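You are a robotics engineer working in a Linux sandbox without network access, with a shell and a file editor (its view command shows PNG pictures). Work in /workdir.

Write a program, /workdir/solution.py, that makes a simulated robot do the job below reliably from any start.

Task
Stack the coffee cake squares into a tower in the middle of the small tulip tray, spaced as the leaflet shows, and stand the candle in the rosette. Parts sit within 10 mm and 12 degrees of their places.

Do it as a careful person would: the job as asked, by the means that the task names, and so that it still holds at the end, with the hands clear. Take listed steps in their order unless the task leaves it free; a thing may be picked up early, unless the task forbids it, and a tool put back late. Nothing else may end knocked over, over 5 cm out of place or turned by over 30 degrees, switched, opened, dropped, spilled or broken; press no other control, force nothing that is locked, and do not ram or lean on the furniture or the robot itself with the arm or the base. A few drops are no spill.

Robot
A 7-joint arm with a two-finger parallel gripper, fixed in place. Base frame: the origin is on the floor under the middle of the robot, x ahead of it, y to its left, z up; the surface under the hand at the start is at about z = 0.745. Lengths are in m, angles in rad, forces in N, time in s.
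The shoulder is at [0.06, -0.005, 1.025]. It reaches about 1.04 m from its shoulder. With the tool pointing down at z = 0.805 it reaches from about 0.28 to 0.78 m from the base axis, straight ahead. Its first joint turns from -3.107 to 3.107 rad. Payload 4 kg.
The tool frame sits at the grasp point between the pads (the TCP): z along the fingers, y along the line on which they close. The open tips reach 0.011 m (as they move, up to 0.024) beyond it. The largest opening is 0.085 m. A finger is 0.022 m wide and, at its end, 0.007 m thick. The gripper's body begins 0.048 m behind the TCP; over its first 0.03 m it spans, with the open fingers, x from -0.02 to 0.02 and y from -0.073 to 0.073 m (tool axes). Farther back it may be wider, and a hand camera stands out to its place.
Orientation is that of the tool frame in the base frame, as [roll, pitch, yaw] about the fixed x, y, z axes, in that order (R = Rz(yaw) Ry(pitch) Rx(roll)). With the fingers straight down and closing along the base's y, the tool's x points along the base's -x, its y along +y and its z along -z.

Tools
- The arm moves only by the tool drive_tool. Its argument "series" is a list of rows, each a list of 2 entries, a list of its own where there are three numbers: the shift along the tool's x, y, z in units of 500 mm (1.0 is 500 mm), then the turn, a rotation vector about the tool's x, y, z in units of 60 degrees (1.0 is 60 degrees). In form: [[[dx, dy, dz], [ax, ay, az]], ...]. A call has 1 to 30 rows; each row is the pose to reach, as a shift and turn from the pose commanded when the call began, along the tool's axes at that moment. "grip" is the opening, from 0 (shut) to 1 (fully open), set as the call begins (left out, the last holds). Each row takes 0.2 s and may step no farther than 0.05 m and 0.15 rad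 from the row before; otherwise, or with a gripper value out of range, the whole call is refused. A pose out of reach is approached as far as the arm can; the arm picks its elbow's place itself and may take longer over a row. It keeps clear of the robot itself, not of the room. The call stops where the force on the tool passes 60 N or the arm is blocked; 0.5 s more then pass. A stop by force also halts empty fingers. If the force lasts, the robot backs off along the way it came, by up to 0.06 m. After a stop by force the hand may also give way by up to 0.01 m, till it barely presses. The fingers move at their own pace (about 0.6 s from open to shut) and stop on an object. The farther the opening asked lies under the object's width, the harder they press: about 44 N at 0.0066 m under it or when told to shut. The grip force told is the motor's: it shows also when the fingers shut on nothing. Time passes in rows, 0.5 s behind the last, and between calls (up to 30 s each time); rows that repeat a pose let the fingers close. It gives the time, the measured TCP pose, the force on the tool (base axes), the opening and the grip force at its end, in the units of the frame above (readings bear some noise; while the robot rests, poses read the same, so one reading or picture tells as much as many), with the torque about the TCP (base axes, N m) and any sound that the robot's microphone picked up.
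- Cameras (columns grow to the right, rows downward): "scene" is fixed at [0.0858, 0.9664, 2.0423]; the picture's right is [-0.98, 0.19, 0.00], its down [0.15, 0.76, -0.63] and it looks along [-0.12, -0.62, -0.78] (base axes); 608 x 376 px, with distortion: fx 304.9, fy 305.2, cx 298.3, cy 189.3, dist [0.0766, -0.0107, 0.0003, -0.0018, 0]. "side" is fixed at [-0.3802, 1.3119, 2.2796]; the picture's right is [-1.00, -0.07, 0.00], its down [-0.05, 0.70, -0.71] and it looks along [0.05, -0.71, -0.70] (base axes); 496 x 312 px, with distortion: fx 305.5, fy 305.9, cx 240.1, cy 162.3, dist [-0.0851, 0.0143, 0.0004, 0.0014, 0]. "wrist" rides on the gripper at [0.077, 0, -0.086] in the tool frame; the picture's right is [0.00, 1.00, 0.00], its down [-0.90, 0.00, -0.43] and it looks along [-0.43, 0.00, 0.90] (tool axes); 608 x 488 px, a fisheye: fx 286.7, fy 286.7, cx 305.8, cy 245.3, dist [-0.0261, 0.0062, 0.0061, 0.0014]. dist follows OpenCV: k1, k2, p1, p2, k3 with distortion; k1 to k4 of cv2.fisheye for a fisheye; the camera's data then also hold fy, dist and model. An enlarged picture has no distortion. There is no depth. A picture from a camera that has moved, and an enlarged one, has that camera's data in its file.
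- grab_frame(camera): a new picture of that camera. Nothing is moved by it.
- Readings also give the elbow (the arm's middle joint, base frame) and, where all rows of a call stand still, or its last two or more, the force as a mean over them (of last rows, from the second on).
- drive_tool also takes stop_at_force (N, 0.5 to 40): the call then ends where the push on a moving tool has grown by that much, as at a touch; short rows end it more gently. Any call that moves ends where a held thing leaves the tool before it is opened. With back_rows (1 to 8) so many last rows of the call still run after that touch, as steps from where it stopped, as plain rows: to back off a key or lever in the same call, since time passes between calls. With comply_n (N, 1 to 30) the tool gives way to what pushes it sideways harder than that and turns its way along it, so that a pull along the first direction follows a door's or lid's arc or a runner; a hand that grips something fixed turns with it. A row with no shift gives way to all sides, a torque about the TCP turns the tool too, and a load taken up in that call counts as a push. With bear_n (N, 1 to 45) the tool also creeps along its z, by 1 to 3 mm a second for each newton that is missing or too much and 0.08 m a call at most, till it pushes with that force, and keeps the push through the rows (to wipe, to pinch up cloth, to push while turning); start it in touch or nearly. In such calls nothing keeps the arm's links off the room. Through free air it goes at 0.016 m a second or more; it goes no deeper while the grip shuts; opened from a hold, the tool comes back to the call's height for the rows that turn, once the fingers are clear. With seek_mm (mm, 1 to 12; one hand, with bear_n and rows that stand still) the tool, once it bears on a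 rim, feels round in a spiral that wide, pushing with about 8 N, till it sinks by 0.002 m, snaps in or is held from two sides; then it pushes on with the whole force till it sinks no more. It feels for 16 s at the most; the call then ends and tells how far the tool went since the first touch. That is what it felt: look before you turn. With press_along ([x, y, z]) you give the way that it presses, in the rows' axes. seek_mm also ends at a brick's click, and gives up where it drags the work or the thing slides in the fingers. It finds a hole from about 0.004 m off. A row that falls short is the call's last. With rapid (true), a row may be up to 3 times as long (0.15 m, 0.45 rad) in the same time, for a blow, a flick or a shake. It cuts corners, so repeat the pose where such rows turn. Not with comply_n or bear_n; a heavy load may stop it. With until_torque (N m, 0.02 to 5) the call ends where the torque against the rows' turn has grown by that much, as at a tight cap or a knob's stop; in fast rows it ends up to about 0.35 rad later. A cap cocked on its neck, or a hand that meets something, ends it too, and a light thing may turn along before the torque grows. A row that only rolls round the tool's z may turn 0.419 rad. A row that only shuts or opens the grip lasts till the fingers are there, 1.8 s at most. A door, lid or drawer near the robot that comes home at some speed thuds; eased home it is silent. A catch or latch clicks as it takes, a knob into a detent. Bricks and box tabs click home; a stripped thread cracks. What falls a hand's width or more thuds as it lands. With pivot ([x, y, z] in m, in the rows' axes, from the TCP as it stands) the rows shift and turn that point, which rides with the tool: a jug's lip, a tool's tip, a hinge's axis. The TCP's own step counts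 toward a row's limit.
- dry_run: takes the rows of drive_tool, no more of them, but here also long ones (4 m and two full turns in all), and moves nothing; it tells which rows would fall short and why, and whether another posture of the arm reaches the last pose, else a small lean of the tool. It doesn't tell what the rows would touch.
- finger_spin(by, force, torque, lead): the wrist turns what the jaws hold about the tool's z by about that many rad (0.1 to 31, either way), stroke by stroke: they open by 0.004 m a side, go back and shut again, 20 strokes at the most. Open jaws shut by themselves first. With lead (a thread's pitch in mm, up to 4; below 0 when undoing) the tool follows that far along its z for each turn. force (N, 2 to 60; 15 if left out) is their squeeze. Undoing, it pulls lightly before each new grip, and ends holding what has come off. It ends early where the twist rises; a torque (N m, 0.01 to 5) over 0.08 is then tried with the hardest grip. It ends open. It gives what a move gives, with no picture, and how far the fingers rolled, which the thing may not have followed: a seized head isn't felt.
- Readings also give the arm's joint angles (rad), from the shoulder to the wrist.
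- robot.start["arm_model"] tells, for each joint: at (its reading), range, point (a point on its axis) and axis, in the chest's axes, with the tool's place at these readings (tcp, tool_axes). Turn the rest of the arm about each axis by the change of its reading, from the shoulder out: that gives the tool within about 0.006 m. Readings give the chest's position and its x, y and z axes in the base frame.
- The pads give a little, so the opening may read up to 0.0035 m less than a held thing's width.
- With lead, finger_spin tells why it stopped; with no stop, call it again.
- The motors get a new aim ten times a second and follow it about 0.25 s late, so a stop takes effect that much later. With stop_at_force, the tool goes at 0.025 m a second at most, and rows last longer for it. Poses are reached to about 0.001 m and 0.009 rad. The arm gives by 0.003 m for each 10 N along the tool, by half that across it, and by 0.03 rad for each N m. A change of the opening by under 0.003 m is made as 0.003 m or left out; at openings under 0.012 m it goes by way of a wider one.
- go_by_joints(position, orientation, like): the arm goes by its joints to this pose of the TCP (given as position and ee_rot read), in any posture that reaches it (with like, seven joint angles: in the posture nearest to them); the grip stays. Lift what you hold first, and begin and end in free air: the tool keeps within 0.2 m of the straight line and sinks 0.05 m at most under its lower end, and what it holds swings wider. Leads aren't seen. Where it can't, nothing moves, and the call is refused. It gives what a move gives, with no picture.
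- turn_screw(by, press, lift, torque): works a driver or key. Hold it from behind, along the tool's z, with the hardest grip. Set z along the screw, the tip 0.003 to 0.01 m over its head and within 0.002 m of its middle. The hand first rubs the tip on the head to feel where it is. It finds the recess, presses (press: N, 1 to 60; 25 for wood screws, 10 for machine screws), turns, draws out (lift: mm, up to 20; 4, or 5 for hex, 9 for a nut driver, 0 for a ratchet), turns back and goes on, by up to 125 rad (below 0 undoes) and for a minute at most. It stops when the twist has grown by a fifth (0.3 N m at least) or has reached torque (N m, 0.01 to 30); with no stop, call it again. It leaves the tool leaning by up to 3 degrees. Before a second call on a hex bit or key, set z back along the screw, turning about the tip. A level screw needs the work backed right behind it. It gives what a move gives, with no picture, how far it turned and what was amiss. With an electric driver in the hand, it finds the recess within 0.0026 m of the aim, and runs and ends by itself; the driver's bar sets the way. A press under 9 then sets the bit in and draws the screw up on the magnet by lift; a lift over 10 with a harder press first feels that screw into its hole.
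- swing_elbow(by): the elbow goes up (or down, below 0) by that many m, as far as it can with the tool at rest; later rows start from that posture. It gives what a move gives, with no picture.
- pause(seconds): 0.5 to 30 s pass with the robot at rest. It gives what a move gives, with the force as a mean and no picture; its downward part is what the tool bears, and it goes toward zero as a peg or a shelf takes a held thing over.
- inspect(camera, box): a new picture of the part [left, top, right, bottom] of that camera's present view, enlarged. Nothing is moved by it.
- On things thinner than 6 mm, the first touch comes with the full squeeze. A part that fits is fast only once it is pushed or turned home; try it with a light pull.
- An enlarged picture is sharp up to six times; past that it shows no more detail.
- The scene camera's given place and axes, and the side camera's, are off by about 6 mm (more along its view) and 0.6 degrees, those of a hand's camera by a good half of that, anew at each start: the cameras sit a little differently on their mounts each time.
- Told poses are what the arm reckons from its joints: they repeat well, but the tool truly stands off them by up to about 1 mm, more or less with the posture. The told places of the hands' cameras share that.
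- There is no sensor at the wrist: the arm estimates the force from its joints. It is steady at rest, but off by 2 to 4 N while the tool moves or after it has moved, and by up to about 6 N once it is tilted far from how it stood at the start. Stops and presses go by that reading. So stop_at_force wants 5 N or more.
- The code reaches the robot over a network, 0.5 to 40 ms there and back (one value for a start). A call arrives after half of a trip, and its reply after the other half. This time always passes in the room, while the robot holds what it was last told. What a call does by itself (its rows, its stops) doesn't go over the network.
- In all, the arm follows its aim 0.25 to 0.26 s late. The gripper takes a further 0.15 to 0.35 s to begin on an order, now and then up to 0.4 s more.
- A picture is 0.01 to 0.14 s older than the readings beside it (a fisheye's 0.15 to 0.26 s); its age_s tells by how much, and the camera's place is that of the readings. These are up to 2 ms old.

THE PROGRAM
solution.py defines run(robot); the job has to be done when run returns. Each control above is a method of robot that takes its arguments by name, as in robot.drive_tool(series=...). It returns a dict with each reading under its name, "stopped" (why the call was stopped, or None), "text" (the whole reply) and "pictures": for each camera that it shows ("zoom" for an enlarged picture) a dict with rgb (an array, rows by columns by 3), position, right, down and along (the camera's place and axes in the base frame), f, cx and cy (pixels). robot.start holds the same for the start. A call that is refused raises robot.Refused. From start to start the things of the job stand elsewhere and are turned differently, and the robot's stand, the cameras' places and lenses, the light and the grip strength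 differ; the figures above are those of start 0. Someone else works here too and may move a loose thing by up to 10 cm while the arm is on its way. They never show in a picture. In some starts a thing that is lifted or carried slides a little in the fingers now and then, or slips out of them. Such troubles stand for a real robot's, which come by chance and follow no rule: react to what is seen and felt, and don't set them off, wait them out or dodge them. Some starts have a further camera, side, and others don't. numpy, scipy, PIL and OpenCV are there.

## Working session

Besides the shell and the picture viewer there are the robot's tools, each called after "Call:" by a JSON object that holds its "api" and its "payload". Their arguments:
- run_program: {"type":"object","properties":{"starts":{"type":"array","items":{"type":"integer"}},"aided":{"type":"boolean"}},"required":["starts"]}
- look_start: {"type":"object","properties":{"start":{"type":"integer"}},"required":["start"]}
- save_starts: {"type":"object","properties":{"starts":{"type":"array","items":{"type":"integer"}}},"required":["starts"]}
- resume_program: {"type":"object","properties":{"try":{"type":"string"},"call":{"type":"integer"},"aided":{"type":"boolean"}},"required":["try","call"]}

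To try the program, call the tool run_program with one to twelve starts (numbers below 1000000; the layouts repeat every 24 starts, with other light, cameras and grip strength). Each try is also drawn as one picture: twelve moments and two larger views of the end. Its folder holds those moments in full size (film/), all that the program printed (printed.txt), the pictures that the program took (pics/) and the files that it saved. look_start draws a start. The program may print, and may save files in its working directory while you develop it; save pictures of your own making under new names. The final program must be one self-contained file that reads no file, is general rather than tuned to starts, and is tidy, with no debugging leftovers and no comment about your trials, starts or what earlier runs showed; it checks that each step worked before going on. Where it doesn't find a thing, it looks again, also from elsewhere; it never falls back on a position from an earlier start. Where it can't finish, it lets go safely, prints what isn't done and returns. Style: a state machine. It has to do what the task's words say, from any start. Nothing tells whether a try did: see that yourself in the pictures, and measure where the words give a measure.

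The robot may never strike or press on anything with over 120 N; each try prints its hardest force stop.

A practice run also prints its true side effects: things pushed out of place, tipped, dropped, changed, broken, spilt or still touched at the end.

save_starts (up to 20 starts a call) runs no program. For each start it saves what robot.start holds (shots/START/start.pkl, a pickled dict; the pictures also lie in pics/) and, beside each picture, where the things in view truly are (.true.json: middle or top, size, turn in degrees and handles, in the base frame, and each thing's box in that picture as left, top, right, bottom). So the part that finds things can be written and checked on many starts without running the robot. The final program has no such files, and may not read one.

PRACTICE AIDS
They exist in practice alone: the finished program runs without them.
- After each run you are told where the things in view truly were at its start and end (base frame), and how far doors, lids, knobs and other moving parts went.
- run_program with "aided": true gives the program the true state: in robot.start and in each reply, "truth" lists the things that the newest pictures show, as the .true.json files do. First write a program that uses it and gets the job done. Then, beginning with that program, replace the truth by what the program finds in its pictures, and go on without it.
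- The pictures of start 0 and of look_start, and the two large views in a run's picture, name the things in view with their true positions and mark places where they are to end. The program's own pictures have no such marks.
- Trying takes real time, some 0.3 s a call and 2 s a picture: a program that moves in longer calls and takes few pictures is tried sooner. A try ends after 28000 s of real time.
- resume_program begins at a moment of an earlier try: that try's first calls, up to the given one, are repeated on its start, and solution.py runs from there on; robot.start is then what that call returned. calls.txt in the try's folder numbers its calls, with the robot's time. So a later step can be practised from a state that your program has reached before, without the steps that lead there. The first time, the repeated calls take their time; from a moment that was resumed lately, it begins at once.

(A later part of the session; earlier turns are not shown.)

```bash
cd /workdir; cat src/a_things.py src/b_vision.py
```

```text
"""Builds the cake tower of the leaflet on the tulip tray and stands the candle in its rosette.

Everything is found with the wrist camera by fitting shape models to its pictures. The job runs as
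a state machine (class Job) that plans each move anew from what was last seen.
"""
from collections import Counter
from dataclasses import dataclass, replace
from functools import lru_cache
from itertools import product

import cv2
import numpy as np
from scipy.ndimage import maximum_filter
from scipy.spatial.transform import Rotation

UP = np.array([0.0, 0.0, 1.0])
TABLE_HEIGHT = 0.745
WORK_AREA = np.array([[0.28, -0.62], [0.84, 0.62]])
BACK_LIMIT, BACK_SLOPE = 0.778, 0.5     # the hand stays before this leaning plane, clear of the leaflet

CAKE_HALF = np.array([0.024, 0.024, 0.018])
ROSETTE_HALF = np.array([0.013, 0.013, 0.007])
KINDS = ("chocolate", "white", "coffee", "rosette")

# Heights along the candle from the point where it is gripped, and its radii.
SPIKE_TIP, COLLAR_FOOT, COLLAR_TOP, SHOULDER, WAX_TOP, WICK_TOP = -0.053, -0.035, -0.0315, 0.0235, 0.0275, 0.034
SPIKE_RADIUS, WAX_RADIUS, COLLAR_RADIUS, HOLDER_RADIUS = 0.002, 0.005, 0.007, 0.014
CANDLE_SEAT = 0.07      # from the rosette square's centre up to that point of the seated candle

TRAY_HALF = np.array([0.1665, 0.113])
TRAY_FLOOR, TRAY_SIDE, TRAY_END, TRAY_RAMP = 0.004, 0.0138, 0.033, 0.127

# The leaflet's places in building order: kind, offsets in pitches along the tray's axes, layer.
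PITCH = 0.064
PLACES = ([("chocolate", 0, 0, 0)]
          + [("chocolate", i, j, 0) for i, j in product((1, -1), repeat=2)]
          + [("white", i, j, 0) for i, j in ((1, 0), (-1, 0), (0, 1), (0, -1))]
          + [("coffee", i, j, 1) for i, j in product((0.5, -0.5), repeat=2)]
          + [("rosette", 0, 0, 2), ("candle", 0, 0, 3)])
NEEDED = Counter(kind for kind, *_ in PLACES)


# ---------------------------------------------------------------- shapes

def unit(vector):
    return vector / np.linalg.norm(vector, axis=-1, keepdims=True)


def wrap(angle, period=2 * np.pi):
    return (angle + period / 2) % period - period / 2


def ramp(value, zero, one):
    return np.clip((value - zero) / (one - zero), 0, 1)


def band(value, rise, full, fall, zero):
    return ramp(value, rise, full) * ramp(value, zero, fall)


def turn(vector):
    return Rotation.from_rotvec(vector).as_matrix()


@dataclass(frozen=True, eq=False)
class Frame:
    """A place and three axes (the columns of `axes`)."""
    centre: np.ndarray
    axes: np.ndarray

    def out(self, points):
        return np.asarray(points) @ self.axes.T + self.centre

    def local(self, points):
        return (np.asarray(points) - self.centre) @ self.axes

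    def shifted(self, shift):
        return replace(self, centre=self.centre + shift)

    def nudged(self, step, axes=np.eye(3)):
        """Shifted by step[:3] and turned about its centre by step[3:6], both along `axes`."""
        return replace(self, centre=self.centre + axes @ step[:3], axes=turn(axes @ step[3:6]) @ self.axes)

    def carried(self, before, after):
        """Where it ends if it rides with a frame that goes from `before` to `after`."""
        return replace(self, centre=after.out(before.local(self.centre)),
                       axes=after.axes @ before.axes.T @ self.axes)

    @property
    def yaw(self):
        return np.arctan2(self.axes[1, 0], self.axes[0, 0])

    @property
    def tilt(self):
        return np.arccos(np.clip(self.axes[2, 2], -1, 1))


@dataclass(frozen=True, eq=False)
class Box(Frame):
    half: np.ndarray

    @property
    def boxes(self):
        return [self]

    @property
    def height(self):
        """From its centre to its highest or lowest corner."""
        return np.abs(self.axes[2]) @ self.half

    def entry(self, origin, rays):
        """How far along each ray the box begins; infinite where the ray misses it."""
        start, along = self.local(origin), rays @ self.axes + 1e-9
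        low, high = (-self.half - start) / along, (self.half - start) / along
        near, far = np.minimum(low, high).max(-1), np.maximum(low, high).min(-1)
        return np.where((near < far) & (far > 0), near, np.inf)

    def distance(self, points):
        """Signed distance of points from the box, negative inside."""
        beyond = np.abs(self.local(points)) - self.half
        return np.linalg.norm(np.maximum(beyond, 0), axis=-1) + np.minimum(beyond.max(-1), 0)

    def column(self):
        """The upright box that holds this one and all the space below it."""
        x, y, _ = self.axes[:, np.abs(self.axes[2]).argmin()]
        axes = turn(UP * np.arctan2(y, x))
        return Box(self.centre - UP, axes, np.abs(axes.T @ self.axes) @ self.half + UP)

    def skin(self, spacing):
        """Points all over its faces."""
        lines = [np.linspace(-h, h, int(np.ceil(2 * h / spacing)) + 1) for h in self.half]
        grid = np.stack(np.meshgrid(*lines), -1).reshape(-1, 3)
        return self.out(grid[np.isclose(np.abs(grid), self.half).any(1)])


def cake_faces():
    """Normal and corners (anticlockwise from outside) of the icing, the foot and the four sides.

    The corners are where the rounded edges appear to be."""
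    half, foot, icing, top = 0.0235, -0.0164, 0.0152, 0.0183
    square = half * np.array([[1, -1, 0], [1, 1, 0], [-1, 1, 0], [-1, -1, 0]])
    side = square[[0, 1, 1, 0]] + np.outer([foot, foot, icing, icing], UP)
    quarters = [turn(UP * k * np.pi / 2) for k in range(4)]
    normals = [UP, -UP] + [quarter[:, 0] for quarter in quarters]
    corners = [square + UP * top, square[::-1] + UP * foot] + [side @ quarter.T for quarter in quarters]
    return np.array(normals), np.array(corners)


FACE_NORMALS, FACE_CORNERS = cake_faces()
FACE_MIDDLES = FACE_CORNERS.mean(1)
FACE_SAMPLES = FACE_MIDDLES[:, None] + 0.78 * (
    np.concatenate([FACE_CORNERS, (FACE_CORNERS + np.roll(FACE_CORNERS, 1, 1)) / 2], 1) - FACE_MIDDLES[:, None])
EDGE_WAYS = np.roll(FACE_CORNERS, -1, 1) - FACE_CORNERS
EDGE_POINTS = FACE_CORNERS[:, :, None] + EDGE_WAYS[:, :, None] * np.linspace(0.12, 0.88, 8)[:, None]
EDGE_NEIGHBOURS = (np.cross(EDGE_WAYS, FACE_NORMALS[:, None]) @ FACE_NORMALS.T).argmax(-1)


@dataclass(frozen=True, eq=False)
class Cake(Frame):
    """A cake square; its z axis leaves through the icing. `scale` is its shape under a grip."""
    kind: str
    scale: tuple = (1, 1, 1)

    def pinched(self, way, opening):
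        dent = max(0, 1 - opening / (2 * CAKE_HALF[0]))
        return replace(self, scale=tuple(1 - dent * np.abs(way @ self.axes)))

    @property
    def body(self):
        return Box(self.centre, self.axes, CAKE_HALF)

    @property
    def boxes(self):
        rosette = Box(self.out(UP * (CAKE_HALF[2] + ROSETTE_HALF[2])), self.axes, ROSETTE_HALF)
        return [self.body, rosette] if self.kind == "rosette" else [self.body]

    def outline(self, eye):
        """Edge points, their directions, whether `eye` sees them, and the sign of the step outward."""
        facing = (unit(self.local(eye) - FACE_MIDDLES) * FACE_NORMALS).sum(1)
        shown = (facing[:, None] > 0.03) & (facing[EDGE_NEIGHBOURS] < 0.03)
        shown[2:, 2] = (facing[2:] > 0.1) & (self.kind != "chocolate")
        sign = np.ones((6, 4))
        sign[0] = self.kind == "chocolate"
        count = EDGE_POINTS.shape[2]
        return (self.out(EDGE_POINTS.reshape(-1, 3) * self.scale),
                np.repeat(EDGE_WAYS.reshape(-1, 3) @ self.axes.T, count, 0),
                np.repeat(shown, count), np.repeat(sign, count))


# The candle's round edges: height, radius, and the (outward, upward) normals of the two faces that meet there.
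CANDLE_RINGS = np.array([[COLLAR_FOOT, COLLAR_RADIUS, 0, -1, 1, 0],
                         [COLLAR_TOP, COLLAR_RADIUS, 1, 0, 0, 1],
                         [COLLAR_TOP, WAX_RADIUS, 0, 1, 1, 0],
                         [SHOULDER, WAX_RADIUS, 1, 0, 0.8, 0.6],
                         [WAX_TOP, SPIKE_RADIUS, 0.8, 0.6, 0, 1]])
CANDLE_FLANKS = np.array([(height, WAX_RADIUS) for height in np.linspace(COLLAR_TOP + 0.004, SHOULDER - 0.002, 12)]
                         + [(height, SPIKE_RADIUS) for height in SPIKE_TIP + np.array([0.004, 0.007, 0.01])])


def spokes(angles):
    return np.stack([np.cos(angles), np.sin(angles), np.zeros_like(angles)], -1)


@dataclass(frozen=True, eq=False)
class Candle(Frame):
    """The candle; its z axis leaves through the wick."""
    kind = "candle"

    def pinched(self, way, opening):
        return self

    def part(self, low, high, radius):
        return Box(self.out(UP * (low + high) / 2), self.axes, np.array([radius, radius, (high - low) / 2]))

    @property
    def body(self):
        return self.part(COLLAR_FOOT, WICK_TOP, WAX_RADIUS)

    @property
    def holder(self):
        return self.part(SPIKE_TIP, COLLAR_FOOT - 0.002, HOLDER_RADIUS)

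    @property
    def boxes(self):
        return [self.body]

    def outline(self, eye):
        eye = self.local(eye)
        off_axis = np.hypot(*eye[:2]) + 1e-9
        heights, radii = np.tile(CANDLE_FLANKS, (2, 1)).T
        grazing = np.repeat([1, -1], len(CANDLE_FLANKS)) * np.arccos(np.minimum(radii / off_axis, 1))
        flanks = spokes(np.arctan2(eye[1], eye[0]) + grazing) * radii[:, None] + np.outer(heights, UP)
        outward = spokes(np.linspace(0, 2 * np.pi, 14, endpoint=False))
        height, radius, *normals = CANDLE_RINGS.T[..., None, None]
        rings = outward * radius + UP * height
        lower, upper = (((eye - rings) * (outward * across + UP * along)).sum(-1) > 0
                        for across, along in (normals[:2], normals[2:]))
        shown = lower != upper
        shown[1] &= outward @ eye > -0.6 * off_axis
        shown[2] = lower[2] & upper[2]
        points = np.vstack([flanks, rings.reshape(-1, 3)])
        ways = np.vstack([np.tile(UP, (len(flanks), 1)), np.tile(np.cross(UP, outward), (len(rings), 1))])
        return (self.out(points), ways @ self.axes.T,
                np.r_[np.full(len(flanks), off_axis > 3 * WAX_RADIUS), shown.ravel()], np.zeros(len(points)))


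def name_of(thing):
    return thing.kind if thing.kind == "candle" else f"{thing.kind} square"


def tray_rim():
    """Points round the rim, anticlockwise from above, and the rim's direction at each."""
    def half_rim(lead):
        x = np.linspace(0.16, -0.16, 41) - lead
        y = np.linspace(0.105, -0.105, 27) - lead
        height = np.interp(np.abs(x), [TRAY_RAMP, TRAY_HALF[0]], [TRAY_SIDE, TRAY_END - 0.001])
        points = np.vstack([np.c_[x, np.full_like(x, TRAY_HALF[1]), height],
                            np.c_[np.full_like(y, -TRAY_HALF[0]), y, np.full_like(y, TRAY_END)]])
        return np.vstack([points, points * [-1, -1, 1]])
    return half_rim(0), unit(half_rim(0.001) - half_rim(0))


RIM_POINTS, RIM_WAYS = tray_rim()


class Tray(Frame):
    """The tray; its centre lies on the table and its x axis runs lengthwise."""

    def holds(self, thing):
        return (np.abs(self.local(thing.centre)[:2]) < TRAY_HALF).all()

    @property
    def boxes(self):
        """The rim: low sides, and ends that rise in steps."""
        spans = [(0, TRAY_HALF[0], TRAY_HALF[1] - 0.014, TRAY_HALF[1], TRAY_SIDE),
                 (TRAY_RAMP - 0.004, TRAY_HALF[0], 0, TRAY_HALF[1], TRAY_SIDE),
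                 (TRAY_RAMP + 0.008, TRAY_HALF[0], 0, TRAY_HALF[1], (TRAY_SIDE + TRAY_END) / 2),
                 (TRAY_RAMP + 0.022, TRAY_HALF[0], 0, TRAY_HALF[1], TRAY_END)]
        return [Box(self.out(np.array([i * (x0 + x1), j * (y0 + y1), top]) / 2), self.axes,
                    np.array([x1 - x0, y1 - y0, top]) / 2)
                for x0, x1, y0, y1, top in spans for i, j in product((1, -1), repeat=2)]

    def outline(self, eye):
        return (self.out(RIM_POINTS), RIM_WAYS @ self.axes.T, np.ones(len(RIM_POINTS), bool),
                -np.ones(len(RIM_POINTS)))


def finger_reach(opening):
    """How far the finger tips stand beyond the TCP."""
    return 0.0235 - 2.6 * (opening - 0.015) ** 2


def hand_boxes(tool, opening):
    """Pads, their backs, the knuckles, the gripper's body and the camera."""
    tip, y = finger_reach(opening), opening / 2
    finger = [(-0.011, 0.011, y, y + 0.007, tip - 0.038, tip),
              (-0.0075, 0.0075, y + 0.007, y + 0.0135, tip - 0.043, tip - 0.006),
              (-0.0195, 0.0195, 0.8 * y + 0.004, y + 0.013, tip - 0.064, tip - 0.042),
              (-0.014, 0.014, y + 0.013, y + 0.032, tip - 0.068, tip - 0.046)]
    spans = finger + [(x0, x1, -y1, -y0, z0, z1) for x0, x1, y0, y1, z0, z1 in finger] + [
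        (-0.02, 0.02, -0.073, 0.073, -0.1, -0.048),
        (-0.058, 0.04, -0.045, 0.045, -0.2, -0.085),
        (0.06, 0.1, -0.02, 0.02, -0.12, -0.075)]
    spans = np.reshape(spans, (-1, 3, 2))
    return [Box(tool.out(span.mean(1)), tool.axes, (span[:, 1] - span[:, 0]) / 2) for span in spans]


# ---------------------------------------------------------------- pictures

SPONGE, TRAY_WHITE, CANDLE_BLUE = range(len(KINDS), len(KINDS) + 3)
FIELD_OF_VIEW = 1.0


def colour_classes(rgb, white):
    """How well each pixel suits each icing (in the order of KINDS), sponge, tray and candle."""
    smooth = cv2.GaussianBlur(rgb, (0, 0), 1.2)
    log = np.log(np.minimum(smooth / white, 255 / white.max()) + 4)
    red, yellow = log[..., 0] - log[..., 1], log[..., 1] - log[..., 2]
    warmth, orange, glare = red + yellow, red - 0.5 * yellow, ramp(smooth.max(2), 238, 250)
    rows, columns = red.shape
    light = log[..., 0] - np.log(np.percentile(rgb[rows // 12:3 * rows // 5, columns // 6:-columns // 6], 75) + 4)
    return np.dstack([
        band(yellow - 0.55 * red, -0.16, -0.08, 0.06, 0.15) * ramp(red, -0.04, 0.04) * ramp(light, 0, -0.6),
        band(yellow + 0.07 * glare, 0, 0.05, 0.2, 0.27) * band(orange, -0.15, -0.09, 0.01, 0.05)
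        * ramp(light + 3 * yellow, -0.8, -0.4),
        (0.4 * ramp(yellow, 0.17, 0.26) + 0.6 * ramp(yellow + 0.1 * glare, 0.39, 0.5))
        * ramp(orange + 0.2 * glare, -0.15, -0.08) * ramp(orange, 0.14, 0.07),
        band(red + 0.05 * glare, 0.07, 0.15, 0.5, 0.65) * band(yellow, -0.15, -0.08, 0.05, 0.12)
        * ramp(light, -1.3, -0.8),
        band(orange, 0.03, 0.1, 0.52, 0.67) * ramp(warmth, 0.35, 0.7) * ramp(light, -0.1, -0.5),
        ramp(np.abs(warmth), 0.22, 0.12) * ramp(np.abs(red), 0.15, 0.09) * ramp(light, -1.3, -0.9),
        ramp(warmth, -0.15, -0.4) * ramp(yellow, -0.03, -0.1) * ramp(log[..., 2], 3.0, 3.4)])


def lens_radius(angle, distortion):
    """Distance from the picture's centre, in focal lengths, of a ray at `angle` from the axis."""
    if distortion is None:
        return np.tan(np.minimum(angle, 1.3))
    square = angle * angle
    k1, k2, k3, k4 = distortion
    return angle * (1 + square * (k1 + square * (k2 + square * (k3 + square * k4))))


@lru_cache(maxsize=4)
def pixel_rays(shape, focal, middle, distortion):
    """The ray of every second pixel, in the camera's axes."""
    rows, columns = np.mgrid[:shape[0]:2, :shape[1]:2] + 0.5
< truncated lines 348-447 >
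...float)
            ahead = view.project(spots[shown] + 0.002 * unit(ways[shown]), camera(step, view))
            normals = unit(ahead - pixels[0] + 1e-9) @ np.array([[0, 1], [-1, 0]])
            scale = view.focal / np.linalg.norm(spots[shown] - eye, axis=1)
            offset, strength = view.find_edges(pixels[0], normals, sign[shown], 1.5 + reach * scale)
            noise = 0.5 + 0.0004 * scale
            rows.append(((pixels[1:] - pixels[0]) * normals).sum(2).T / 0.01 / noise[:, None])
            misses.append(offset / noise)
            weights.append(ramp(strength, 0.03, 0.12))
        if not rows:
            return Fit(make(step), step, 0.0, 0)
        rows, misses, weights = np.vstack(rows), np.concatenate(misses), np.concatenate(weights)
        change = np.zeros(len(step))
        for tolerance in np.geomspace(max(reach / 0.001, 1.2), 1.2, 6):
            trust = weights / (1 + ((misses - rows @ change) / tolerance) ** 2)
            change = np.linalg.solve((rows.T * trust) @ rows + np.eye(len(step)),
                                     rows.T @ (trust * misses) - step / spread)
        step = step + change * spread
        support, points = np.mean(weights * (np.abs(misses - rows @ change) < 1.5)), len(rows)
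    return Fit(make(step), step, support, points)


# ---------------------------------------------------------------- finding the tray

def grid_over(area, spacing, height):
    x, y = (np.arange(low, high + spacing / 2, spacing) for low, high in np.transpose(area))
    return np.stack(np.meshgrid(x, y, [height], indexing="ij"), -1)[:, :, 0]


def fit_tray(tray, sights, spread=(0.01, 0.01, 0.1), reaches=(0.008, 0.004, 0.002)):
    return fit_outline(lambda s: tray.nudged(np.array([s[0], s[1], 0, 0, 0, s[2]])), sights, spread, reaches)


def search_tray(sights, table):
    """The best fit of a rim that is white within and not white without."""
    spacing = 0.004
    ground = grid_over(WORK_AREA + [[-0.2], [0.2]], spacing, table + (TRAY_SIDE + TRAY_END) / 2)
    white = np.zeros(ground.shape[:2], np.float32)
    for view, depth in sights:
        row, column, seen = view.lookup(ground, depth)
        white += seen * (view.classes[row, column, TRAY_WHITE] - 0.5)
    around = grid_over([[-0.224] * 2, [0.224] * 2], spacing, 0)
    yaws, scores = np.radians(np.arange(-90, 90, 3)), []
    for yaw in yaws:
        beyond = (np.abs(around @ turn(UP * yaw))[..., :2] - TRAY_HALF).max(-1)
        kernel = -np.sign(beyond) * (np.abs(beyond) < 0.016)
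        scores.append(cv2.filter2D(white, -1, kernel.astype(np.float32), borderType=cv2.BORDER_CONSTANT))
    k, i, j = np.unravel_index(np.argmax(scores), np.shape(scores))
    return fit_tray(Tray(np.r_[ground[i, j, :2], table], turn(UP * yaws[k])), sights)


def calibrate(tray, views):
    """Fits the tray's place (steps 0 to 3) and the camera's mounting (steps 4 to 9) together."""
    return fit_outline(lambda s: tray.nudged(np.array([s[0], s[1], s[2], 0, 0, s[3]])), sights_of(views),
                       [0.02, 0.02, 0.0003, 0.1] + [0.002] * 3 + [0.004] * 3, (0.014, 0.01, 0.006, 0.003, 0.002),
                       lambda s, view: view.told.nudged(s[4:], view.told.axes))


def colour_cast(tray, views):
    """The colour that the camera gives to the tray's plain white, where that is not overexposed."""
    floor = tray.out(grid_over(np.outer([-0.9, 0.9], TRAY_HALF), 0.004, TRAY_FLOOR))
    colours = [np.ones((10, 3))]
    for view in views:
        smooth = cv2.GaussianBlur(view.rgb, (0, 0), 1.2)
        pale = (smooth.min(2) > 0.7 * smooth.max(2)) & (smooth.max(2) < 248)
        plain = cv2.erode(pale.astype(np.uint8), np.ones((5, 5))) > 0
        row, column, seen = view.lookup(floor, view.free)
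        colours.append(smooth[row, column][seen & plain[row, column]])
    colours = np.vstack(colours)
    return np.median(colours / colours.mean(1, keepdims=True), axis=0).astype(np.float32)


# ---------------------------------------------------------------- finding cakes and the candle

# How far a pose may be off, along and about three axes.
AT_REST = np.array([0.003, 0.003, 0.001, 0.01, 0.01, 0.06])
FLAT = np.array([0.003, 0.003, 0.003, 0.002, 0.002, 0.06])
ANY_TILT = np.array([0.003, 0.003, 0.003, 0.06, 0.06, 0.06])
ROUGHLY = np.array([0.005, 0.005, 0.002, 0.01, 0.01, 0.12])
TUMBLED = np.array([0.006, 0.006, 0.006, 0.2, 0.2, 0.2])
IN_HAND = np.array([0.002, 0.001, 0.004, 0.015, 0.06, 0.03])
SLID = np.array([0.005, 0.001, 0.008, 0.02, 0.25, 0.03])


def cake_colours(centres, axes, sights):
    """How well cakes at these poses show sponge and each icing, and how much of them is in sight."""
    turned = np.swapaxes(axes, -1, -2)
    samples = centres[:, None, None] + (FACE_SAMPLES.reshape(-1, 3) @ turned).reshape(-1, *FACE_SAMPLES.shape)
    middles, normals = centres[:, None] + FACE_MIDDLES @ turned, FACE_NORMALS @ turned
    sponge, icing = np.zeros(len(centres)), np.zeros((len(centres), len(KINDS)))
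    in_sight = np.zeros((len(centres), 6))
    for view, depth in sights:
        way = view.camera.centre - middles
        distance = np.linalg.norm(way, axis=2)
        weight = np.clip((way * normals).sum(2) / distance - 0.15, 0, 0.5) * 0.3 / np.maximum(distance, 0.15)
        pose, face = np.nonzero(weight)
        row, column, seen = view.lookup(samples[pose, face], depth)
        share = seen * weight[pose, face, None] / seen.shape[1]
        in_sight[pose, face] += share.sum(1)
        top = face == 0
        icing[pose[top]] += (view.classes[row[top], column[top], :len(KINDS)] * share[top, :, None]).sum(1)
        sponge += np.bincount(pose, (view.classes[row, column, SPONGE] * share).sum(1) * ~top, len(centres))
    sides, tops = in_sight[:, 1:].sum(1), in_sight[:, 0]
    total = 2 * sides + tops + 0.1
    iced = ramp((icing + 0.04) / (tops[:, None] + 0.1), 0, 0.4)
    return (2 * sponge[:, None] + icing) / total[:, None] * (0.5 + 0.5 * iced), total


def candle_colours(centres, axes, sights):
    """How well candles at these poses show as a blue stripe."""
    upward = axes[..., None, :, 2]
    spine = centres[:, None] + np.linspace(COLLAR_TOP + 0.003, SHOULDER, 9)[:, None] * upward
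    blue, in_sight = np.zeros(len(centres)), np.zeros(len(centres))
    for view, depth in sights:
        aside = 1.9 * WAX_RADIUS * unit(np.cross(spine - view.camera.centre, upward) + 1e-9)
        row, column, seen = view.lookup(np.stack([spine, spine + aside, spine - aside]), depth)
        middle, left, right = view.classes[row, column, CANDLE_BLUE]
        blue += (seen[0] * (middle - (left + right) / 2)).mean(1)
        in_sight += seen[0].mean(1)
    return blue / (in_sight + 0.1)


def colour_scores(thing, centres, axes, sights):
    """For each kind that such a thing may be, how well it shows its colours at these poses."""
    if thing.kind == "candle":
        return {"candle": candle_colours(centres, axes, sights)}
    return dict(zip(KINDS, cake_colours(centres, axes, sights)[0].T))


def climb(thing, sights, spread, axes=np.eye(3), rounds=6):
    """The pose near this one whose colours suit best, by sampling ever more narrowly."""
    random = np.random.default_rng(0)
    mean, spread = np.zeros(6), np.array(spread, float)
    for _ in range(rounds):
        steps = mean + spread * random.standard_normal((250, 6))
        scores = colour_scores(thing, thing.centre + steps[:, :3] @ axes.T,
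                               turn(steps[:, 3:] @ axes.T) @ thing.axes, sights)[thing.kind]
        best = steps[np.argsort(scores)[-25:]]
        mean, spread = best.mean(0), 0.25 * spread + 0.85 * best.std(0)
    return thing.nudged(mean, axes)


@dataclass
class Sighting:
    """A cake or the candle with the evidence for it."""
    thing: Frame
    colours: dict
    support: float
    points: int

    @property
    def colour(self):
        return self.colours[self.thing.kind]

    @property
    def likeliest(self):
        return max(self.colours, key=self.colours.get)

    @property
    def merit(self):
        return self.colour + self.support if self.points >= 12 else 0.0

    @property
    def sure(self):
        outlined = self.support > 0.9 and self.points >= 36
        return (self.merit > 1.05 and self.support > 0.62 and (self.colour > 0.25 or outlined)
                and self.colour > self.colours[self.likeliest] - 0.2)


def sight(thing, sights, spread, axes=np.eye(3)):
    """Fits the thing to the pictures, from a pose that is right to a few millimetres."""
    fit = fit_outline(lambda step: thing.nudged(step, axes), sights, spread, (0.004, 0.0025, 0.0015))
    scores = colour_scores(thing, fit.thing.centre[None], fit.thing.axes, sights)
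    return Sighting(fit.thing, {kind: score[0] for kind, score in scores.items()}, fit.support, fit.points)


def best_of(sightings):
    return max(sightings, key=lambda sighting: sighting.merit)


def sight_near(thing, sights, spread, axes=np.eye(3), span=(0, 1)):
    """Like sight, but where the fit is poor it also starts from around, along the axes in `span`."""
    sighting = sight(thing, sights, spread, axes)
    if sighting.support > 0.75:
        return sighting
    starts = [thing.shifted(axes[:, span] @ step) for step in product((-0.006, 0, 0.006), repeat=2) if any(step)]
    best = best_of([sighting] + [sight(start, sights, spread, axes) for start in starts])
    return sighting if sighting.sure and sighting.merit > best.merit - 0.12 else best


def sight_resting(thing, sights):
    """Fits a thing that lies somewhere; a cake that lies nearly flat on a face is taken to lie flat."""
    sighting = sight_near(thing, sights, ANY_TILT)
    faces = np.vstack([sighting.thing.axes.T, -sighting.thing.axes.T])
    top = faces[faces[:, 2].argmax()]
    if thing.kind == "candle" or top[2] < np.cos(0.25):
        return sighting
    flat = sight_near(sighting.thing.nudged(np.r_[0, 0, 0, np.cross(top, UP)]), sights, FLAT)
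    return flat if flat.merit > sighting.merit - 0.08 else sighting


def overlap(thing, others):
    """How deep the thing would stand in the others."""
    inner = np.vstack([thing.body.skin(0.012), thing.centre])
    return max([-box.distance(inner).min() for other in others for box in other.boxes], default=-1)


UPRIGHT = [turn(UP * yaw) for yaw in np.radians(np.arange(0, 90, 15))]
ON_SIDE = [turn(UP * yaw) @ turn([np.pi / 2, 0, 0]) for yaw in np.radians(np.arange(0, 360, 20))]
UPSIDE_DOWN = [axes @ turn([np.pi, 0, 0]) for axes in UPRIGHT]
ASLANT = [turn(UP * yaw) @ turn([0.7, 0, 0]) for yaw in np.radians(np.arange(0, 360, 30))]


def cake_seeds(sights, area, feet, attitudes, kinds, others):
    """The poses of a coarse grid that stand out by their colours, best first."""
    columns = [KINDS.index(kind) for kind in kinds]
    lifts = [Box(UP, axes, CAKE_HALF).height * UP for axes in attitudes]
    seeds = []
    for foot in feet:
        ground = grid_over(area, 0.009, foot)
        vacant = np.ones(ground.shape[:2], bool)
        for box in (box for thing in others for box in thing.boxes):
            vacant &= box.distance(ground + UP * CAKE_HALF[2]) > 0.012
        vacant[vacant] = cake_colours(ground[vacant] + lifts[0], attitudes[0], sights)[0].max(1) > 0.2
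        scores = np.zeros(ground.shape[:2] + (len(attitudes), len(kinds)))
        for k, axes in enumerate(attitudes):
            colours, in_sight = cake_colours(ground[vacant] + lifts[k], axes, sights)
            scores[vacant, k] = colours[:, columns] * ramp(in_sight, 0, 1)[:, None]
        best = scores.max((2, 3))
        for i, j in zip(*np.nonzero((best == maximum_filter(best, 5)) & (best > 0.35))):
            k, kind = np.unravel_index(scores[i, j].argmax(), scores.shape[2:])
            seeds.append((best[i, j], Cake(ground[i, j] + lifts[k], attitudes[k], kinds[kind])))
    return [cake for _, cake in sorted(seeds, key=lambda seed: -seed[0])]


def rests(cake, table, others):
    """Whether it lies on the table, a board, the tray or other cakes, as a picture of a cake would not."""
    foot = cake.centre[2] - cake.body.height - table
    return foot > -0.007 and (foot < 0.015 or overlap(cake.shifted(-0.005 * UP), others) > 0)


def find_cakes(views, area, table, known, missing, thorough):
    """The missing cakes that lie in the area: upright ones and, if thorough, stacked and tumbled ones."""
    found, missing = [], Counter({kind: missing[kind] for kind in KINDS})
    levels = table + np.array([0.007, 0.042, 0.076])
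    passes = [(levels[:1], UPRIGHT, ROUGHLY), (levels, UPRIGHT, ROUGHLY),
              (levels, UPRIGHT + ON_SIDE + UPSIDE_DOWN + ASLANT, TUMBLED)]
    for feet, attitudes, spread in passes if thorough else passes[:1]:
        if not +missing:
            break
        sights = sights_of(views, known + found)
        seeds = cake_seeds(sights, area, feet, attitudes, list(+missing), known + found)
        rough = [sight(climb(seed, sights, spread), sights, ANY_TILT) for seed in seeds[:2 * sum(missing.values()) + 6]]
        for guess in sorted(rough, key=lambda sighting: -sighting.merit):
            cake = replace(guess.thing, kind=guess.likeliest)
            if missing[cake.kind] and guess.merit > 0.75 and overlap(cake, known + found) < 0.008:
                sighting = sight_resting(cake, sights_of(views, known + found))
                if sighting.sure and sighting.colour > 0.45 and rests(sighting.thing, table, known + found):
                    found.append(sighting.thing)
                    missing[cake.kind] -= 1
    return found


def either_way(candle):
    """The candle and, unless it stands, the same stripe with the wick at the other end."""
    reverse = candle.nudged(np.array([0, 0, COLLAR_TOP + WAX_TOP, np.pi, 0, 0]), candle.axes)
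    return [way for way in (candle, reverse) if way.tilt < 2.2]


def find_candle(views, area, table, known):
    """The candle, standing or lying, as a list of one; empty if the pictures don't show it."""
    sights = sights_of(views, known)
    heights = table + np.array([0.007, 0.016, 0.03, 0.045, 0.06, 0.08, 0.1, 0.12, 0.14, 0.16])
    spots = np.vstack([grid_over(area, 0.005, height).reshape(-1, 3) for height in heights])
    blue, in_sight = np.zeros(len(spots)), np.full(len(spots), 0.5)
    for view, depth in sights:
        row, column, seen = view.lookup(spots, depth)
        blue += seen * view.classes[row, column, CANDLE_BLUE]
        in_sight += seen
    spots = spots[np.argsort(-blue / in_sight)[:3000]]
    attitudes = UPRIGHT[:1] + ON_SIDE[:9] + ASLANT
    scores = np.array([candle_colours(spots, axes, sights) for axes in attitudes])
    sightings = []
    for _ in range(4):
        k, i = np.unravel_index(scores.argmax(), scores.shape)
        scores[:, np.linalg.norm(spots - spots[i], axis=1) < 0.02] = -1
        rough = climb(Candle(spots[i], attitudes[k]), sights, TUMBLED)
        sightings += [sight(way, sights, ANY_TILT) for way in either_way(rough)]
    best = best_of(sightings)
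    return [best.thing] if best.sure else []
```

```bash
cd /workdir; sed -n 40,145p src/b_vision.py
```

```text
    """The ray of every second pixel, in the camera's axes."""
    rows, columns = np.mgrid[:shape[0]:2, :shape[1]:2] + 0.5
    offset = np.dstack([columns - middle[0], rows - middle[1]]) / focal
    angles = np.linspace(0, 1.3, 400)
    angle = np.interp(np.linalg.norm(offset, axis=2), lens_radius(angles, distortion), angles)
    return np.dstack([unit(offset + 1e-9) * np.sin(angle)[..., None], np.cos(angle)])


class View:
    """One picture of the wrist camera; `mount` corrects its told place and axes, `white` its colour cast."""

    def __init__(self, picture, hand, mount, white):
        self.rgb = np.asarray(picture["rgb"], np.float32)[..., :3]
        self.focal, self.middle = float(picture["f"]), (float(picture["cx"]), float(picture["cy"]))
        fisheye = picture.get("model") == "fisheye"
        self.distortion = tuple(float(k) for k in picture["dist"]) if fisheye else None
        axes = Rotation.from_matrix(np.array([picture[name] for name in ("right", "down", "along")]).T).as_matrix()
        self.told = Frame(np.array(picture["position"], float), axes)
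        self.camera = self.told.nudged(mount, self.told.axes)
        self.classes = colour_classes(self.rgb, white)
        smooth = cv2.GaussianBlur(self.rgb, (0, 0), 0.9)
        level = cv2.GaussianBlur(self.rgb.mean(2), (0, 0), 6)[..., None] + 25
        self.slopes = [cv2.Sobel(smooth, cv2.CV_32F, *way, ksize=1) / level for way in ((1, 0), (0, 1))]
        rays = pixel_rays(self.rgb.shape[:2], self.focal, self.middle, self.distortion)
        self.rays = rays @ self.camera.axes.T
        self.free = np.where(rays[..., 2] > np.cos(FIELD_OF_VIEW), np.inf, 0)
        self.free[[0, -1]] = self.free[:, [0, -1]] = 0
        self.hide(hand)

    def hide(self, boxes):
        self.free = self.depth(boxes)

    def depth(self, boxes):
        """How far each ray gets before it meets the hand or one of the boxes."""
        depth = self.free.copy()
        for box in boxes:
            box = replace(box, half=box.half + 0.0015)
            way = box.centre - self.camera.centre
            spread = way @ way - box.half @ box.half
            near = self.rays @ way > (np.sqrt(spread) if spread > 0 else -np.inf)
            depth[near] = np.minimum(depth[near], box.entry(self.camera.centre, self.rays[near]))
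        return depth

    def project(self, points, camera=None):
        x, y, z = np.moveaxis((camera or self.camera).local(points).astype(np.float32), -1, 0)
        off_axis = np.sqrt(x * x + y * y) + 1e-9
        scale = self.focal * lens_radius(np.minimum(np.arctan2(off_axis, z), 1.5), self.distortion) / off_axis
        return np.stack([x * scale + self.middle[0], y * scale + self.middle[1]], -1)

    def lookup(self, points, depth):
        """Row and column of each point, and whether nothing hides it."""
        pixels = self.project(points) + 0.5
        row = np.clip(pixels[..., 1], 0, self.rgb.shape[0] - 1).astype(int)
        column = np.clip(pixels[..., 0], 0, self.rgb.shape[1] - 1).astype(int)
        way = points - self.camera.centre
        return row, column, np.einsum("...i,...i", way, way) < depth[row // 2, column // 2] ** 2

    def find_edges(self, pixels, normals, sign, reach):
        """Offset along each normal (pixels) of the best colour step within reach, and its strength."""
        steps = np.linspace(-1, 1, 41)
        spots = (pixels[:, None] + normals[:, None] * (reach[:, None] * steps)[..., None]).astype(np.float32)
        across = sum(cv2.remap(slope, spots[..., 0], spots[..., 1], cv2.INTER_CUBIC) * normals[:, axis, None, None]
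                     for axis, slope in enumerate(self.slopes))
        strength = np.linalg.norm(across, axis=2) * np.where(across.sum(2) * sign[:, None] < 0, 0.35, 1)
        peaks = np.zeros_like(strength)
        inner = strength[:, 1:-1]
        peaks[:, 1:-1] = inner * ((inner >= strength[:, :-2]) & (inner >= strength[:, 2:]))
        best = (np.sqrt(peaks) * (1 - 0.5 * steps ** 2)).argmax(1)
        return steps[best] * reach, peaks[np.arange(len(best)), best]


def sights_of(views, others=()):
    """Pairs each view with its depth picture of the other things."""
    boxes = [box for thing in others for box in thing.boxes]
    return [(view, view.depth(boxes)) for view in views]


@dataclass
class Fit:
    """A fitted thing, its steps from the guess, the share of its edges found, and their number."""
    thing: Frame
    step: np.ndarray
    support: float
    points: int


def fit_outline(make, sights, spread, reaches, camera=lambda step, view: view.camera):
    """Lays the outline of make(step) on the edges in the pictures; `spread` is each step's prior."""
    spread = np.asarray(spread, float)
    step, support, points = np.zeros(len(spread)), 0.0, 0
    for reach in reaches:
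        trials = [step] + list(step + 0.01 * np.diag(spread))
        things = [make(trial) for trial in trials]
        rows, misses, weights = [], [], []
        for view, depth in sights:
            eye = view.camera.centre
            spots, ways, shown, sign = things[0].outline(eye)
            shown = shown & view.lookup(spots, depth)[2]
            if not shown.any():
                continue
            pixels = np.array([view.project(thing.outline(eye)[0][shown], camera(trial, view))
                               for trial, thing in zip(trials, things)], float)
            ahead = view.project(spots[shown] + 0.002 * unit(ways[shown]), camera(step, view))
            normals = unit(ahead - pixels[0] + 1e-9) @ np.array([[0, 1], [-1, 0]])
            scale = view.focal / np.linalg.norm(spots[shown] - eye, axis=1)
            offset, strength = view.find_edges(pixels[0], normals, sign[shown], 1.5 + reach * scale)
```

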